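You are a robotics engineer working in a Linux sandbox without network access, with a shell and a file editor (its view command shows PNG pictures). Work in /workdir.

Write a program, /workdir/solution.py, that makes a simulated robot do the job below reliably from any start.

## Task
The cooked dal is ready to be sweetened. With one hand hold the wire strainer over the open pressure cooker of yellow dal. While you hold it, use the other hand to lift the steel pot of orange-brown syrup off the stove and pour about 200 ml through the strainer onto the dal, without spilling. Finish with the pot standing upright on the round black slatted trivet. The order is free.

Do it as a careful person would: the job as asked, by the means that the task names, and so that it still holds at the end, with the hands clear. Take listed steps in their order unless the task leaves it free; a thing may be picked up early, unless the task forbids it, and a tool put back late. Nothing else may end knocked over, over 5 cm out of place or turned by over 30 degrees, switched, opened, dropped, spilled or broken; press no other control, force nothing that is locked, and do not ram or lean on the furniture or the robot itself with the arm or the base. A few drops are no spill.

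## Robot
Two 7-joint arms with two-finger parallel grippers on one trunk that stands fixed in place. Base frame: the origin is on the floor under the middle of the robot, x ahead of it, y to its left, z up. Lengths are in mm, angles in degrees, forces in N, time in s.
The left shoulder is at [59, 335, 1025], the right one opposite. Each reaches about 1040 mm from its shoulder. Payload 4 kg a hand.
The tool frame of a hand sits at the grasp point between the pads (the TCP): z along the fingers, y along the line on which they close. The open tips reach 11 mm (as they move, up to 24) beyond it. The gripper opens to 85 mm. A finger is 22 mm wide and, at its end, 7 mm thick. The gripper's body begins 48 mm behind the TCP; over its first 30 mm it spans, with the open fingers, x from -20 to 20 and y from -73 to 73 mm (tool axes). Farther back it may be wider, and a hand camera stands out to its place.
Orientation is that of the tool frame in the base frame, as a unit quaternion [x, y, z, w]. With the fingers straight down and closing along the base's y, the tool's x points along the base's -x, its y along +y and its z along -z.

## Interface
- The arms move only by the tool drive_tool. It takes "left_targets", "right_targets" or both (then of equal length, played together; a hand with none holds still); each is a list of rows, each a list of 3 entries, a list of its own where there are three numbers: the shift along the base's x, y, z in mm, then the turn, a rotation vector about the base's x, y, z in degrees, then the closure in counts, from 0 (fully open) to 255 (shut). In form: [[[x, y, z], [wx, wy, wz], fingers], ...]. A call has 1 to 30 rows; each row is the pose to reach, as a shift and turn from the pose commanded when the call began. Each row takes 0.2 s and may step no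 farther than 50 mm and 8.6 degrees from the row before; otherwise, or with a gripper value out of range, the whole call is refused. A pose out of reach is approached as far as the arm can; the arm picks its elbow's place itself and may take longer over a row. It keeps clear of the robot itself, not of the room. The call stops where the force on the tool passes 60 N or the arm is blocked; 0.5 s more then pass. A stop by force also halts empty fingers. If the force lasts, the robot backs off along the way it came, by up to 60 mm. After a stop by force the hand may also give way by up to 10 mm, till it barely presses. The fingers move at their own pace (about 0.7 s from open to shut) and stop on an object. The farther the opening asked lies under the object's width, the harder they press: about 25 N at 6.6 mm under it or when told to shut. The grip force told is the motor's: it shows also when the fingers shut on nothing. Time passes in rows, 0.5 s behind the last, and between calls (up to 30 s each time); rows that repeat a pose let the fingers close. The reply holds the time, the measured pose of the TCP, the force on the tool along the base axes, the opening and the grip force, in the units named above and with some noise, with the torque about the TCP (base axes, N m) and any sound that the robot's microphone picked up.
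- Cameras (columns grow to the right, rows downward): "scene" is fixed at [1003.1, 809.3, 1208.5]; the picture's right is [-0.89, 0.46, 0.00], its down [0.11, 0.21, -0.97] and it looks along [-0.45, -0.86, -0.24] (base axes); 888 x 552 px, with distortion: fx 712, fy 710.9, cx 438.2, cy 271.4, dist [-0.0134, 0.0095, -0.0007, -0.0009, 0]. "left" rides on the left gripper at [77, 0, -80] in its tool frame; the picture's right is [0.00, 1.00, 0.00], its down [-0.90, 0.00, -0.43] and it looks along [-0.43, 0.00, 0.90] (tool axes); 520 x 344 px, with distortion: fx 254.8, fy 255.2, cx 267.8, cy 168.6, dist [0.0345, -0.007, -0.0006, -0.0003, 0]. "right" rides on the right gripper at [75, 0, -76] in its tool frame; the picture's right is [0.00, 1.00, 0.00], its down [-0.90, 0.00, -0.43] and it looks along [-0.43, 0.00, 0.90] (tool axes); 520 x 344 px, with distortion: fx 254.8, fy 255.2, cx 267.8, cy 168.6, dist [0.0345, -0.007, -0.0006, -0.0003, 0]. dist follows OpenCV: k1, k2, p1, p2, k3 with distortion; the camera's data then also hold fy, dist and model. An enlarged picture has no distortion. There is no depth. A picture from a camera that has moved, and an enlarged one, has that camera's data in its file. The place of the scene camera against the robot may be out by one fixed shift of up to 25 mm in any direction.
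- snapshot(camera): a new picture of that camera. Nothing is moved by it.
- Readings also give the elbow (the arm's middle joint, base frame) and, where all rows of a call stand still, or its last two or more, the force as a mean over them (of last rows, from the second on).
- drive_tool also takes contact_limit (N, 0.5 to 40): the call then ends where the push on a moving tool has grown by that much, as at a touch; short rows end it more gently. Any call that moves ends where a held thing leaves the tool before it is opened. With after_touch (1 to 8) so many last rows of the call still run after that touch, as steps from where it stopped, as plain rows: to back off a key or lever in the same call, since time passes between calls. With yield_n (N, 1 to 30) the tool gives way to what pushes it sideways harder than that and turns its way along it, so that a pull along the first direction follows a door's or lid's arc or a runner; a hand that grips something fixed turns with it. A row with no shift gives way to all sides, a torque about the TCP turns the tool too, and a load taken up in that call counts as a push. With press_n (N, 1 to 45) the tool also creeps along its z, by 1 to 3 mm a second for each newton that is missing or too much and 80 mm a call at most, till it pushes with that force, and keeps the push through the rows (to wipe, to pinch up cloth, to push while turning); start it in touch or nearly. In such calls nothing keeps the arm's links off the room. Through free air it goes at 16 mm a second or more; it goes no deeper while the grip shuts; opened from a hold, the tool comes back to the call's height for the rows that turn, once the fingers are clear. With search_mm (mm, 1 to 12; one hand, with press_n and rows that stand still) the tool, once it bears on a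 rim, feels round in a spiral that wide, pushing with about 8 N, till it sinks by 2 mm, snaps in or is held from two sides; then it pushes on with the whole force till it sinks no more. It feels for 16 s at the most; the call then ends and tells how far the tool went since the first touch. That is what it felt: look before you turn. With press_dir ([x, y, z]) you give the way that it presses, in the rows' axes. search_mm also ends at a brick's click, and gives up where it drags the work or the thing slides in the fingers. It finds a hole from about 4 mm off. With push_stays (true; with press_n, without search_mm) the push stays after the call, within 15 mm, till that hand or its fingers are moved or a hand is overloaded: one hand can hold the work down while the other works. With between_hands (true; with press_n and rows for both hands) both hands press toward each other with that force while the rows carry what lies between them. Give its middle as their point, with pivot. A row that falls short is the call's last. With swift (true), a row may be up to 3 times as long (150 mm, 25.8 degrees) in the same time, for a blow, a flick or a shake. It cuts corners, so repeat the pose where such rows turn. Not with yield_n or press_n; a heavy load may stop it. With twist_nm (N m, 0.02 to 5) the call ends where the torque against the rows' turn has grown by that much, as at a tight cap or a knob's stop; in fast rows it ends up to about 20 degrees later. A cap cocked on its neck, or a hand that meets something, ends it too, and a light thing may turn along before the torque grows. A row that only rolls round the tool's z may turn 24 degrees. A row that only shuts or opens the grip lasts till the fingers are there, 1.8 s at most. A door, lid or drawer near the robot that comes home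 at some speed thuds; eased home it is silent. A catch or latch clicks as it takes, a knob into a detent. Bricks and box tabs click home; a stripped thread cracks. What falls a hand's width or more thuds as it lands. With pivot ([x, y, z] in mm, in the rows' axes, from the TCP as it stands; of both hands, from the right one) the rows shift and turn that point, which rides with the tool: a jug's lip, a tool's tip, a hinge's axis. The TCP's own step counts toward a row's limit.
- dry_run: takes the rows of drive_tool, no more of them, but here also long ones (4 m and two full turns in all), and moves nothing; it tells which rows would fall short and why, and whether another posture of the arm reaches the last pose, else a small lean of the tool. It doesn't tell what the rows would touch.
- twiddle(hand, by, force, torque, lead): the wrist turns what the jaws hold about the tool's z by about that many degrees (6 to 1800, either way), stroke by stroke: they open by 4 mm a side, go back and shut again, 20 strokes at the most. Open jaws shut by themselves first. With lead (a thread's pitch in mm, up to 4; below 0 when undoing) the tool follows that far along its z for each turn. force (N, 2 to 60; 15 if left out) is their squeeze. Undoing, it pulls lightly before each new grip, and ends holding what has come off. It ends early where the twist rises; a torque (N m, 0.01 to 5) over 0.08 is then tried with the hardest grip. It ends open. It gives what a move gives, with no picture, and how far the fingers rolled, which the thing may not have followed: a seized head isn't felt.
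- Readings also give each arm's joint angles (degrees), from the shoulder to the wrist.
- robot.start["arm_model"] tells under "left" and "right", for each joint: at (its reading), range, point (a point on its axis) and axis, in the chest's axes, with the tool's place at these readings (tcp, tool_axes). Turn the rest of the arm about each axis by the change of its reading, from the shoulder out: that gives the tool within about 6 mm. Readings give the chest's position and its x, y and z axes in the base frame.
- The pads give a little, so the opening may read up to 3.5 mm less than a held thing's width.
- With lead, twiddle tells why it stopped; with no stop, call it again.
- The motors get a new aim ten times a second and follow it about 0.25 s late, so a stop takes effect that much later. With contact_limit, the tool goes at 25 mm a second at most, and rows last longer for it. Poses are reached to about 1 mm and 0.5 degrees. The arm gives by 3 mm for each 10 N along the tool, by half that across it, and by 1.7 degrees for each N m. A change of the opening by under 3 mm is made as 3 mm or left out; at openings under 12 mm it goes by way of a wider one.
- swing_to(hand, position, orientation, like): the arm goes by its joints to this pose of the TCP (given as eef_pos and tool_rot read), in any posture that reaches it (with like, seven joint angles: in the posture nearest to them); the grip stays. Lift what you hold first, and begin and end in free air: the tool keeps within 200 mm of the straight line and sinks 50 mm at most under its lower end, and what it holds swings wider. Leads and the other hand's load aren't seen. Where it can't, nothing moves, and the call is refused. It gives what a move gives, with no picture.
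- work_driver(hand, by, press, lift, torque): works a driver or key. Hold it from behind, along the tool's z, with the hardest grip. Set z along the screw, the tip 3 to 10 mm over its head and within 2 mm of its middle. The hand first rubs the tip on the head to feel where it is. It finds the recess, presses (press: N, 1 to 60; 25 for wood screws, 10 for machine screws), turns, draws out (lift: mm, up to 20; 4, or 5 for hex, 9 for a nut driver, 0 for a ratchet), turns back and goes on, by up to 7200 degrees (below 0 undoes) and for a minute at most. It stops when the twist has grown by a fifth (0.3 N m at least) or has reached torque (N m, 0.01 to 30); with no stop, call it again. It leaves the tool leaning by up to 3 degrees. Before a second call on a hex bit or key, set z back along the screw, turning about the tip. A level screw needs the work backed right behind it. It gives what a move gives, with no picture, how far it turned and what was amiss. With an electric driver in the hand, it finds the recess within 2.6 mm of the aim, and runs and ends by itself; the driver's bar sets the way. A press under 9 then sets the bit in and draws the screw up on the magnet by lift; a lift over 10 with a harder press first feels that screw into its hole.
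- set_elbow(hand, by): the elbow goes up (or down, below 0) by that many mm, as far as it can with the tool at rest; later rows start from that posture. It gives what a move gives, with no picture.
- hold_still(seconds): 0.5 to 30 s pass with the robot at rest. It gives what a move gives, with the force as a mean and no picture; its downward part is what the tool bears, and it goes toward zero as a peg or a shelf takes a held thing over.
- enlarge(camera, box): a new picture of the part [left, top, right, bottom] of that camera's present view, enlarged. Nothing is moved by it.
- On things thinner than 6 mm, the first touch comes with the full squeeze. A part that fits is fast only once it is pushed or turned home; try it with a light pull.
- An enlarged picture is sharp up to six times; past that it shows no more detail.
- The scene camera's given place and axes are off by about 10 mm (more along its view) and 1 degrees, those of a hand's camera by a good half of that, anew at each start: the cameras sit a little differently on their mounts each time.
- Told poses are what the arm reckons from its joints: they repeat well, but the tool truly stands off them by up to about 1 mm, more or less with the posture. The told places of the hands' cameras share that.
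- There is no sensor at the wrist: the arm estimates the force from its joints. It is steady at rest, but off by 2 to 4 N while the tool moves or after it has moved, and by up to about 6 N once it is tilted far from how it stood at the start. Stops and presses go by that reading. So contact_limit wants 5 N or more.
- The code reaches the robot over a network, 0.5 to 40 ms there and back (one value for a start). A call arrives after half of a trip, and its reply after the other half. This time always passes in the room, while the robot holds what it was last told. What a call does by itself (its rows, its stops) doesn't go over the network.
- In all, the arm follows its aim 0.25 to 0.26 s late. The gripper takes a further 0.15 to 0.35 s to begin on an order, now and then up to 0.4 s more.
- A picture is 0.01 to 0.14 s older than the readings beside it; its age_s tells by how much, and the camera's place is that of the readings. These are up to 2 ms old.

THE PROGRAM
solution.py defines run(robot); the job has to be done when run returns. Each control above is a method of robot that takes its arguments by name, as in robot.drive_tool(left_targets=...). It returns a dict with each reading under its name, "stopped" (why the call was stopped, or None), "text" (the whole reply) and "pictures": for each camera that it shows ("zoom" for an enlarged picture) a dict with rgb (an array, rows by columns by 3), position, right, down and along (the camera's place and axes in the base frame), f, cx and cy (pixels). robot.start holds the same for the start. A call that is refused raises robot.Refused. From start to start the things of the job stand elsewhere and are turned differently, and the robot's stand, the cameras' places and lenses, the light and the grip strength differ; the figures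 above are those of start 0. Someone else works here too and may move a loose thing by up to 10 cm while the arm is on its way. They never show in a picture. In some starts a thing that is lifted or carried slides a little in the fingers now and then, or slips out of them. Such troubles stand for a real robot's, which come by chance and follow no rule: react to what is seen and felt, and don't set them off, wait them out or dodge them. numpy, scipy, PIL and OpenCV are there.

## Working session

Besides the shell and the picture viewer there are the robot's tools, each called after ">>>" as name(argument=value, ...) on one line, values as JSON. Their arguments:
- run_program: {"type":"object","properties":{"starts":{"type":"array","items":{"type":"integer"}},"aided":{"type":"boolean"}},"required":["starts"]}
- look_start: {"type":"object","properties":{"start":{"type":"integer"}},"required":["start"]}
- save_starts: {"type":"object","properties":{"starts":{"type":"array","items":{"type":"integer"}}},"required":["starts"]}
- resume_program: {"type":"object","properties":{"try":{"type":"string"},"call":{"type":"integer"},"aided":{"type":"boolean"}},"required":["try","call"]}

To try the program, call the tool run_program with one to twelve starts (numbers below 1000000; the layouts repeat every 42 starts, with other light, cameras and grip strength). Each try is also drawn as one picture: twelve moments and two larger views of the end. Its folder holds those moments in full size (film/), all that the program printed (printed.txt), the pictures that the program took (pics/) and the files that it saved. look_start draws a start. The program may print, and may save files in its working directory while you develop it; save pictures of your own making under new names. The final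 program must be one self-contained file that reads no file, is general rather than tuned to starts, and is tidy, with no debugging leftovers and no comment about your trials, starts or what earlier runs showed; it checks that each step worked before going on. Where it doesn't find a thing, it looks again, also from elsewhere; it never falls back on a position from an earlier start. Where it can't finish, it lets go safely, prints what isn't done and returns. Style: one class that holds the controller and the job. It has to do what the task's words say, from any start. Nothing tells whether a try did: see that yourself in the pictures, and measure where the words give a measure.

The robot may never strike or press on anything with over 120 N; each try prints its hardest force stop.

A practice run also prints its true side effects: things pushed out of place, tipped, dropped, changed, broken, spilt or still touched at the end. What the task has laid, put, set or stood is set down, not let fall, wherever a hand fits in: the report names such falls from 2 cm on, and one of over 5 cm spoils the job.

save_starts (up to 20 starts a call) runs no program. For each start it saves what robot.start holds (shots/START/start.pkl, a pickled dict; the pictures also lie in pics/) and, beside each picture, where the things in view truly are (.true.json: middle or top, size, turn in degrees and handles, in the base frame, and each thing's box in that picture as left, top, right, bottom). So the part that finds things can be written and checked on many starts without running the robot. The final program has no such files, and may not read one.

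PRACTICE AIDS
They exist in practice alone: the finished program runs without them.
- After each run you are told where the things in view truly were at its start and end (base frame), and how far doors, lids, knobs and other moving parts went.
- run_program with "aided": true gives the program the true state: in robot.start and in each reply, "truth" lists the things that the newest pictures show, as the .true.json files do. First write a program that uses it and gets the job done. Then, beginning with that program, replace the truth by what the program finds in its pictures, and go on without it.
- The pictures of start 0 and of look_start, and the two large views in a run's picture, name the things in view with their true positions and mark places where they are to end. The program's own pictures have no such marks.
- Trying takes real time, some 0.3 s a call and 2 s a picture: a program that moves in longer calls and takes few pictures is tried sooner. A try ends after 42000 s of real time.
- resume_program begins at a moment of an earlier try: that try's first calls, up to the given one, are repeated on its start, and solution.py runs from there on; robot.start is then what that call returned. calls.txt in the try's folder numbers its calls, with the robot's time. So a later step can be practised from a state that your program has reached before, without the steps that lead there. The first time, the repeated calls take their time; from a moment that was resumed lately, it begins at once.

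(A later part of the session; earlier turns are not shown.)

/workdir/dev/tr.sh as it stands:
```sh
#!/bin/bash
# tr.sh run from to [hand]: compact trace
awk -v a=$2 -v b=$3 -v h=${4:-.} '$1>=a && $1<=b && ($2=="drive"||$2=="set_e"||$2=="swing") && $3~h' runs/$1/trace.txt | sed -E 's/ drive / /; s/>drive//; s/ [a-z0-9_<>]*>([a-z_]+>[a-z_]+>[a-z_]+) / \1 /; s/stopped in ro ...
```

>>> run_program(starts=[0,81,50,13,31,25,34,3,11,60], aided=true)

```text
start 0: the program ran to its end; ended at 300 s after 179 calls; force stops 0; side effects: none; picture: runs/021_start0/film.png
truly, at the start (base frame, mm): wire strainer middle [507.0, 272.0, 824.0], turned -95.0 degrees; steel pot middle [919.0, 50.0, 982.0], turned -90.0 degrees; pressure cooker middle [585.0, -170.0, 858.0], turned 97.0 degrees; trivet middle [695.0, 188.0, 808.0], turned -85.0 degrees
truly, at the end (base frame, mm): wire strainer middle [507.0, 273.0, 824.0], turned -95.0 degrees; steel pot middle [913.0, 50.0, 982.0], turned -91.0 degrees; pressure cooker middle [585.0, -170.0, 858.0], turned 97.0 degrees; trivet middle [695.0, 188.0, 808.0], turned -85.0 degrees
truly, parts that move: left burner knob turns from 0 (shut) to 170 (open) degrees: 0 at the start, 0 to 0 on the way, 0 at the end; rear burner knob turns from 0 (shut) to 170 (open) degrees: 0 at the start, 0 to 0 on the way, 0 at the end; right burner knob turns from 0 (shut) to 170 (open) degrees: 0 at the start, 0 to 0 on the way, 0 at the end; tongs arm turns from 0 (shut) to 32 (open) degrees: 9 at the start, 9 to 9 on the way, 9 at the end
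Trouble: the left arm cannot get to [ 505.  251. 1070.].
Trouble: the left arm cannot get to [ 505.  251. 1069.].
Trouble: the left arm cannot get to [ 505.  251. 1069.].
Trouble: the left arm cannot get to [ 505.  251. 1069.].
Trouble: the strainer has turned in the fingers.
Trouble: the right arm was stopped in row 3 (right hand): the arm was blocked; the commanded pose is now the measured one.
Trouble: the right arm was stopped in row 5 (right hand): the arm was blocked; the commanded pose is now the measured one.
Trouble: the right arm was stopped in row 5 (right hand): the arm was blocked; the commanded pose is now the measured one.
Trouble: the right arm was stopped in row 5 (right hand): the arm was blocked; the commanded pose is now the measured one.
Trouble: the right arm was stopped in row 5 (right hand): the arm was blocked; the commanded pose is now the measured one.
Trouble: the right arm was stopped in row 5 (right hand): the arm was blocked; the commanded pose is now the measured one.
Trouble: the right arm was stopped in row 5 (right hand): the arm was blocked; the commanded pose is now the measured one.
Trouble: the right arm was stopped in row 5 (right hand): the arm was blocked; the commanded pose is now the measured one.
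Trouble: the right arm was stopped in row 5 (right hand): the arm was blocked; the commanded pose is now the measured one.
Trouble: the right arm was stopped in row 5 (right hand): the arm was blocked; the commanded pose is now the measured one.
Trouble: the right arm was stopped in row 5 (right hand): the arm was blocked; the commanded pose is now the measured one.
Trouble: the right arm was stopped in row 5 (right hand): the arm was blocked; the commanded pose is now the measured one.
The amount poured is not measured.
Not done: standing the pot on the trivet.

start 81: the program ran to its end; ended at 302 s after 190 calls; force stops 0; side effects: none; picture: runs/021_start81/film.png
truly, at the start (base frame, mm): wire strainer middle [510.0, 132.0, 824.0], turned -90.0 degrees; steel pot middle [919.0, 50.0, 982.0], turned -90.0 degrees; pressure cooker middle [604.0, -305.0, 858.0], turned -89.0 degrees; trivet middle [681.0, 381.0, 808.0], turned -21.0 degrees
truly, at the end (base frame, mm): wire strainer middle [510.0, 133.0, 824.0], turned -90.0 degrees; steel pot middle [903.0, 46.0, 982.0], turned -90.0 degrees; pressure cooker middle [604.0, -305.0, 858.0], turned -89.0 degrees; trivet middle [681.0, 381.0, 808.0], turned -21.0 degrees; burner head middle [919.0, 50.0, 918.0], turned -90.0 degrees; pan support middle [922.0, 48.0, 924.0], turned -86.0 degrees; left burner knob middle [770.0, -10.0, 855.0], turned to 0.0 degrees (shut 0.0, open 170.0); rear burner knob middle [770.0, -175.0, 855.0], turned to 0.0 degrees (shut 0.0, open 170.0); burner head middle [1025.0, -175.0, 918.0], turned -90.0 degrees; pan support middle [1025.0, -176.0, 924.0], turned -90.0 degrees; pot tongs middle [864.0, 317.0, 805.0], turned -82.0 degrees; right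 burner knob middle [770.0, -340.0, 855.0], turned to 0.0 degrees (shut 0.0, open 170.0)
truly, parts that move: left burner knob turns from 0 (shut) to 170 (open) degrees: 0 at the start, 0 to 0 on the way, 0 at the end; rear burner knob turns from 0 (shut) to 170 (open) degrees: 0 at the start, 0 to 0 on the way, 0 at the end; right burner knob turns from 0 (shut) to 170 (open) degrees: 0 at the start, 0 to 0 on the way, 0 at the end; tongs arm turns from 0 (shut) to 32 (open) degrees: 9 at the start, 9 to 9 on the way, 9 at the end
Trouble: the left arm cannot get to [ 511.  110. 1069.].
Trouble: the left arm cannot get to [ 510.  110. 1069.].
Trouble: the left arm cannot get to [ 510.  110. 1069.].
Trouble: the left arm was stopped in row 4 (left hand): the arm was blocked; the commanded pose is now the measured one.
Trouble: the left arm was stopped in row 4 (left hand): the arm was blocked; the commanded pose is now the measured one.
Trouble: the left arm was stopped in row 4 (left hand): the arm was blocked; the commanded pose is now the measured one.
Trouble: the left arm was stopped in row 4 (left hand): the arm was blocked; the commanded pose is now the measured one.
Trouble: the left arm was stopped in row 4 (left hand): the arm was blocked; the commanded pose is now the measured one.
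Trouble: the left arm was stopped in row 4 (left hand): the arm was blocked; the commanded pose is now the measured one.
Trouble: the left arm was stopped in row 4 (left hand): the arm was blocked; the commanded pose is now the measured one.
Trouble: the left arm was stopped in row 4 (left hand): the arm was blocked; the commanded pose is now the measured one.
Trouble: the left arm was stopped in row 5 (left hand): the arm was blocked; the commanded pose is now the measured one.
Poured about 219 ml.
Not done: standing the pot on the trivet.

start 50: the program ran to its end; ended at 214 s after 118 calls; force stops 0; side effects: syrup pot is still touched; picture: runs/021_start50/film.png
truly, at the start (base frame, mm): wire strainer middle [483.0, 244.0, 824.0], turned 86.0 degrees; steel pot middle [919.0, -50.0, 982.0], turned -90.0 degrees; pressure cooker middle [596.0, -371.0, 858.0], turned -122.0 degrees; trivet middle [674.0, 290.0, 808.0], turned -89.0 degrees
truly, at the end (base frame, mm): wire strainer middle [482.0, 244.0, 824.0], turned 86.0 degrees; steel pot middle [909.0, -54.0, 982.0], turned -90.0 degrees; pressure cooker middle [596.0, -371.0, 858.0], turned -122.0 degrees; trivet middle [674.0, 290.0, 808.0], turned -89.0 degrees; burner head middle [919.0, -50.0, 918.0], turned -90.0 degrees; pan support middle [921.0, -53.0, 924.0], turned -90.0 degrees; left burner knob middle [770.0, -110.0, 855.0], turned to 0.0 degrees (shut 0.0, open 170.0); burner head middle [1025.0, -275.0, 918.0], turned -90.0 degrees; pan support middle [1025.0, -276.0, 924.0], turned -90.0 degrees; pot tongs middle [864.0, 217.0, 805.0], turned -82.0 degrees; tongs arm middle [883.0, 205.0, 807.0], turned to 9.0 degrees (shut 0.0, open 32.0); pan support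 middle [919.0, -500.0, 924.0], turned -90.0 degrees; serving spoon middle [601.0, 597.0, 810.0], turned -91.0 degrees
truly, parts that move: rear burner knob turns from 0 (shut) to 170 (open) degrees: 0 at the start, 0 to 0 on the way, 0 at the end; left burner knob turns from 0 (shut) to 170 (open) degrees: 0 at the start, 0 to 0 on the way, 0 at the end; right burner knob turns from 0 (shut) to 170 (open) degrees: 0 at the start, 0 to 0 on the way, 0 at the end; tongs arm turns from 0 (shut) to 32 (open) degrees: 9 at the start, 9 to 9 on the way, 9 at the end
STOP weak hand: no wedge with a full pot

start 13: the program ran to its end; ended at 222 s after 119 calls; force stops 0; side effects: syrup pot is still touched; picture: runs/021_start13/film.png
truly, at the start (base frame, mm): wire strainer middle [525.0, 126.0, 824.0], turned -90.0 degrees; steel pot middle [919.0, 0.0, 982.0], turned -90.0 degrees; pressure cooker middle [539.0, -311.0, 858.0], turned -93.0 degrees; trivet middle [687.0, 322.0, 808.0], turned -86.0 degrees; left burner knob middle [770.0, -60.0, 855.0], turned to 0.0 degrees (shut 0.0, open 170.0); rear burner knob middle [770.0, -225.0, 855.0], turned to 0.0 degrees (shut 0.0, open 170.0)
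truly, at the end (base frame, mm): wire strainer middle [526.0, 126.0, 824.0], turned -89.0 degrees; steel pot middle [908.0, -3.0, 982.0], turned -89.0 degrees; pressure cooker middle [539.0, -311.0, 858.0], turned -93.0 degrees; trivet middle [687.0, 322.0, 808.0], turned -86.0 degrees; burner head middle [919.0, 0.0, 918.0], turned -90.0 degrees; pan support middle [920.0, -2.0, 924.0], turned -89.0 degrees; left burner knob middle [770.0, -60.0, 855.0], turned to 0.0 degrees (shut 0.0, open 170.0); rear burner knob middle [770.0, -225.0, 855.0], turned to 0.0 degrees (shut 0.0, open 170.0); burner head middle [1025.0, -225.0, 918.0], turned -90.0 degrees; pan support middle [1025.0, -226.0, 924.0], turned -90.0 degrees; pot tongs middle [864.0, 267.0, 805.0], turned -82.0 degrees; tongs arm middle [883.0, 255.0, 807.0], turned to 9.0 degrees (shut 0.0, open 32.0); right burner knob middle [770.0, -390.0, 855.0], turned to 0.0 degrees (shut 0.0, open 170.0); burner head middle [919.0, -450.0, 918.0], turned -90.0 degrees; pan support middle [919.0, -450.0, 924.0], turned -90.0 degrees
truly, parts that move: left burner knob turns from 0 (shut) to 170 (open) degrees: 0 at the start, 0 to 0 on the way, 0 at the end; rear burner knob turns from 0 (shut) to 170 (open) degrees: 0 at the start, 0 to 0 on the way, 0 at the end; right burner knob turns from 0 (shut) to 170 (open) degrees: 0 at the start, 0 to 0 on the way, 0 at the end; tongs arm turns from 0 (shut) to 32 (open) degrees: 9 at the start, 9 to 9 on the way, 9 at the end
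STOP weak hand: no wedge with a full pot

start 31: the program ran to its end; ended at 262 s after 139 calls; force stops 0; side effects: none; picture: runs/021_start31/film.png
truly, at the start (base frame, mm): wire strainer middle [626.0, 147.0, 824.0], turned -89.0 degrees; steel pot middle [869.0, 50.0, 982.0], turned -90.0 degrees; pressure cooker middle [581.0, -254.0, 858.0], turned -85.0 degrees; trivet middle [526.0, 404.0, 808.0], turned -160.0 degrees; left burner knob middle [720.0, -10.0, 855.0], turned to 0.0 degrees (shut 0.0, open 170.0); rear burner knob middle [720.0, -175.0, 855.0], turned to 0.0 degrees (shut 0.0, open 170.0)
truly, at the end (base frame, mm): wire strainer middle [628.0, 145.0, 824.0], turned -89.0 degrees; steel pot middle [525.0, 403.0, 852.0], turned -85.0 degrees; pressure cooker middle [581.0, -254.0, 858.0], turned -85.0 degrees; trivet middle [526.0, 404.0, 808.0], turned -160.0 degrees; left burner knob middle [720.0, -10.0, 855.0], turned to 0.0 degrees (shut 0.0, open 170.0); rear burner knob middle [720.0, -175.0, 855.0], turned to 0.0 degrees (shut 0.0, open 170.0); burner head middle [869.0, 50.0, 918.0], turned -90.0 degrees; pan support middle [870.0, 47.0, 924.0], turned -90.0 degrees; right burner knob middle [720.0, -340.0, 855.0], turned to 0.0 degrees (shut 0.0, open 170.0); serving spoon middle [551.0, 697.0, 810.0], turned -91.0 degrees
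truly, parts that move: left burner knob turns from 0 (shut) to 170 (open) degrees: 0 at the start, 0 to 0 on the way, 0 at the end; rear burner knob turns from 0 (shut) to 170 (open) degrees: 0 at the start, 0 to 0 on the way, 0 at the end; right burner knob turns from 0 (shut) to 170 (open) degrees: 0 at the start, 0 to 0 on the way, 0 at the end; tongs arm turns from 0 (shut) to 32 (open) degrees: 9 at the start, 9 to 9 on the way, 9 at the end
Poured about 191 ml.

start 25: the program ran to its end; ended at 245 s after 136 calls; force stops 0; side effects: none; picture: runs/021_start25/film.png
truly, at the start (base frame, mm): wire strainer middle [460.0, 82.0, 824.0], turned -90.0 degrees; steel pot middle [869.0, 0.0, 982.0], turned -90.0 degrees; pressure cooker middle [550.0, -214.0, 858.0], turned -90.0 degrees; trivet middle [642.0, 361.0, 808.0], turned -64.0 degrees
truly, at the end (base frame, mm): wire strainer middle [462.0, 81.0, 824.0], turned -90.0 degrees; steel pot middle [645.0, 360.0, 852.0], turned -94.0 degrees; pressure cooker middle [550.0, -214.0, 858.0], turned -90.0 degrees; trivet middle [642.0, 361.0, 808.0], turned -64.0 degrees; left burner knob middle [720.0, -60.0, 855.0], turned to 0.0 degrees (shut 0.0, open 170.0); rear burner knob middle [720.0, -225.0, 855.0], turned to 0.0 degrees (shut 0.0, open 170.0); pot tongs middle [814.0, 267.0, 805.0], turned -82.0 degrees; burner head middle [869.0, 0.0, 918.0], turned -90.0 degrees; serving spoon middle [551.0, 647.0, 810.0], turned -91.0 degrees; pan support middle [870.0, -2.0, 924.0], turned -90.0 degrees; tongs arm middle [833.0, 255.0, 807.0], turned to 9.0 degrees (shut 0.0, open 32.0); small steel bowl middle [860.0, 505.0, 819.0], turned -90.0 degrees
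truly, parts that move: rear burner knob turns from 0 (shut) to 170 (open) degrees: 0 at the start, 0 to 0 on the way, 0 at the end; right burner knob turns from 0 (shut) to 170 (open) degrees: 0 at the start, 0 to 0 on the way, 0 at the end; left burner knob turns from 0 (shut) to 170 (open) degrees: 0 at the start, 0 to 0 on the way, 0 at the end; tongs arm turns from 0 (shut) to 32 (open) degrees: 9 at the start, 9 to 9 on the way, 9 at the end
Poured about 191 ml.

start 34: the program ran to its end; ended at 327 s after 177 calls; force stops 0; side effects: syrup pot is still touched; picture: runs/021_start34/film.png
truly, at the start (base frame, mm): wire strainer middle [484.0, 20.0, 824.0], turned 135.0 degrees; steel pot middle [869.0, 0.0, 982.0], turned -90.0 degrees; pressure cooker middle [560.0, -377.0, 858.0], turned -86.0 degrees; trivet middle [635.0, 302.0, 808.0], turned -155.0 degrees
truly, at the end (base frame, mm): wire strainer middle [484.0, 19.0, 824.0], turned 134.0 degrees; steel pot middle [860.0, -6.0, 982.0], turned -92.0 degrees; pressure cooker middle [560.0, -377.0, 858.0], turned -86.0 degrees; trivet middle [635.0, 302.0, 808.0], turned -155.0 degrees; burner head middle [869.0, 0.0, 918.0], turned -90.0 degrees; pan support middle [870.0, -3.0, 924.0], turned -90.0 degrees; left burner knob middle [720.0, -60.0, 855.0], turned to 0.0 degrees (shut 0.0, open 170.0); burner head middle [975.0, -225.0, 918.0], turned -90.0 degrees; pan support middle [975.0, -226.0, 924.0], turned -90.0 degrees; pot tongs middle [814.0, 267.0, 805.0], turned -82.0 degrees; tongs arm middle [833.0, 255.0, 807.0], turned to 9.0 degrees (shut 0.0, open 32.0); burner head middle [869.0, -450.0, 918.0], turned -90.0 degrees; pan support middle [869.0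, -450.0, 924.0], turned -90.0 degrees; serving spoon middle [551.0, 647.0, 810.0], turned -91.0 degrees
truly, parts that move: rear burner knob turns from 0 (shut) to 170 (open) degrees: 0 at the start, 0 to 0 on the way, 0 at the end; right burner knob turns from 0 (shut) to 170 (open) degrees: 0 at the start, 0 to 0 on the way, 0 at the end; left burner knob turns from 0 (shut) to 170 (open) degrees: 0 at the start, 0 to 0 on the way, 0 at the end; tongs arm turns from 0 (shut) to 32 (open) degrees: 9 at the start, 9 to 9 on the way, 9 at the end
Trouble: the strainer has turned in the fingers.
Trouble: the strainer did not follow the fingers.
STOP weak hand: no wedge with a full pot

start 3: the program ran to its end; ended at 234 s after 134 calls; force stops 0; side effects: none; picture: runs/021_start3/film.png
truly, at the start (base frame, mm): wire strainer middle [478.0, 280.0, 824.0], turned 4.0 degrees; steel pot middle [819.0, -50.0, 982.0], turned -90.0 degrees; pressure cooker middle [463.0, -452.0, 858.0], turned -92.0 degrees; trivet middle [588.0, 87.0, 808.0], turned -2.0 degrees; rear burner knob middle [670.0, -275.0, 855.0], turned to 0.0 degrees (shut 0.0, open 170.0); left burner knob middle [670.0, -110.0, 855.0], turned to 0.0 degrees (shut 0.0, open 170.0)
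truly, at the end (base frame, mm): wire strainer middle [479.0, 281.0, 824.0], turned 5.0 degrees; steel pot middle [573.0, 88.0, 852.0], turned -92.0 degrees; pressure cooker middle [463.0, -452.0, 858.0], turned -92.0 degrees; trivet middle [588.0, 87.0, 808.0], turned -2.0 degrees; left burner knob middle [670.0, -110.0, 855.0], turned to 0.0 degrees (shut 0.0, open 170.0); burner head middle [819.0, -50.0, 918.0], turned -90.0 degrees; pan support middle [821.0, -53.0, 924.0], turned -90.0 degrees; serving spoon middle [501.0, 597.0, 810.0], turned -91.0 degrees; pot tongs middle [764.0, 217.0, 805.0], turned -82.0 degrees; small steel bowl middle [810.0, 455.0, 819.0], turned -90.0 degrees; tongs arm middle [783.0, 205.0, 807.0], turned to 9.0 degrees (shut 0.0, open 32.0)
truly, parts that move: rear burner knob turns from 0 (shut) to 170 (open) degrees: 0 at the start, 0 to 0 on the way, 0 at the end; left burner knob turns from 0 (shut) to 170 (open) degrees: 0 at the start, 0 to 0 on the way, 0 at the end; right burner knob turns from 0 (shut) to 170 (open) degrees: 0 at the start, 0 to 0 on the way, 0 at the end; tongs arm turns from 0 (shut) to 32 (open) degrees: 9 at the start, 9 to 9 on the way, 9 at the end
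Poured about 191 ml.

start 11: the program ran to its end; ended at 215 s after 117 calls; force stops 0; side effects: syrup pot is still touched; picture: runs/021_start11/film.png
truly, at the start (base frame, mm): wire strainer middle [437.0, 214.0, 824.0], turned 80.0 degrees; steel pot middle [869.0, 0.0, 982.0], turned -90.0 degrees; pressure cooker middle [614.0, -209.0, 858.0], turned -84.0 degrees; trivet middle [635.0, 271.0, 808.0], turned -79.0 degrees
truly, at the end (base frame, mm): wire strainer middle [434.0, 211.0, 824.0], turned 80.0 degrees; steel pot middle [861.0, -5.0, 982.0], turned -87.0 degrees; pressure cooker middle [614.0, -209.0, 858.0], turned -84.0 degrees; trivet middle [635.0, 271.0, 808.0], turned -79.0 degrees; burner head middle [869.0, 0.0, 918.0], turned -90.0 degrees; pan support middle [871.0, -2.0, 924.0], turned -90.0 degrees; left burner knob middle [720.0, -60.0, 855.0], turned to 0.0 degrees (shut 0.0, open 170.0); pan support middle [975.0, -226.0, 924.0], turned -90.0 degrees; rear burner knob middle [720.0, -225.0, 855.0], turned to 0.0 degrees (shut 0.0, open 170.0); pot tongs middle [814.0, 267.0, 805.0], turned -82.0 degrees; tongs arm middle [833.0, 255.0, 807.0], turned to 9.0 degrees (shut 0.0, open 32.0); burner head middle [869.0, -450.0, 918.0], turned -90.0 degrees; pan support middle [869.0, -450.0, 924.0], turned -90.0 degrees; serving spoon middle [551.0, 647.0, 810.0], turned -91.0 degrees
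truly, parts that move: rear burner knob turns from 0 (shut) to 170 (open) degrees: 0 at the start, 0 to 0 on the way, 0 at the end; right burner knob turns from 0 (shut) to 170 (open) degrees: 0 at the start, 0 to 0 on the way, 0 at the end; left burner knob turns from 0 (shut) to 170 (open) degrees: 0 at the start, 0 to 0 on the way, 0 at the end; tongs arm turns from 0 (shut) to 32 (open) degrees: 9 at the start, 9 to 9 on the way, 9 at the end
STOP weak hand: no wedge with a full pot

start 60: the program ran to its end; ended at 219 s after 133 calls; force stops 0; side effects: strainer was pushed out of place; strainer was dropped, not set down; picture: runs/021_start60/film.png
truly, at the start (base frame, mm): wire strainer middle [460.0, 82.0, 824.0], turned -90.0 degrees; steel pot middle [869.0, 0.0, 982.0], turned -90.0 degrees; pressure cooker middle [601.0, -313.0, 858.0], turned -76.0 degrees; trivet middle [632.0, 264.0, 808.0], turned -3.0 degrees; rear burner knob middle [720.0, -225.0, 855.0], turned to 0.0 degrees (shut 0.0, open 170.0); left burner knob middle [720.0, -60.0, 855.0], turned to 0.0 degrees (shut 0.0, open 170.0)
truly, at the end (base frame, mm): wire strainer middle [438.0, -26.0, 814.0], turned -102.0 degrees; steel pot middle [869.0, 0.0, 982.0], turned -90.0 degrees; pressure cooker middle [601.0, -313.0, 858.0], turned -76.0 degrees; trivet middle [632.0, 264.0, 808.0], turned -3.0 degrees; left burner knob middle [720.0, -60.0, 855.0], turned to 0.0 degrees (shut 0.0, open 170.0); rear burner knob middle [720.0, -225.0, 855.0], turned to 0.0 degrees (shut 0.0, open 170.0)
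truly, parts that move: rear burner knob turns from 0 (shut) to 170 (open) degrees: 0 at the start, 0 to 0 on the way, 0 at the end; left burner knob turns from 0 (shut) to 170 (open) degrees: 0 at the start, 0 to 0 on the way, 0 at the end; right burner knob turns from 0 (shut) to 170 (open) degrees: 0 at the start, 0 to 0 on the way, 0 at the end; tongs arm turns from 0 (shut) to 32 (open) degrees: 9 at the start, 9 to 9 on the way, 9 at the end
Trouble: the strainer was not between the fingers.
Trouble: the pot did not follow the fingers.
Trouble: the left arm cannot get to [ 460.   60. 1069.].
Trouble: the left arm cannot get to [ 460.   60. 1069.].
Trouble: the right arm cannot get to [ 742.  -12. 1089.].
Trouble: the right arm cannot get to [ 742.  -12. 1089.].
Trouble: the right arm cannot get to [ 742.  -12. 1089.].
Trouble: the right arm cannot get to [ 742.  -12. 1089.].
Trouble: the right arm cannot get to [ 742.  -12. 1089.].
Trouble: the right arm cannot get to [ 742.  -12. 1089.].
Trouble: the right arm cannot get to [ 742.  -12. 1089.].
Trouble: the right arm cannot get to [ 742.  -12. 1089.].
Trouble: the right arm cannot get to [ 742.  -12. 1089.].
Trouble: the right arm cannot get to [ 742.  -12. 1089.].
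Trouble: the right arm cannot get to [ 742.  -12. 1089.].
Trouble: the right arm cannot get to [ 742.  -12. 1089.].
Poured about 0 ml.
Not done: pouring the syrup.
Not done: putting the strainer back.
Not done: standing the pot on the trivet.
```

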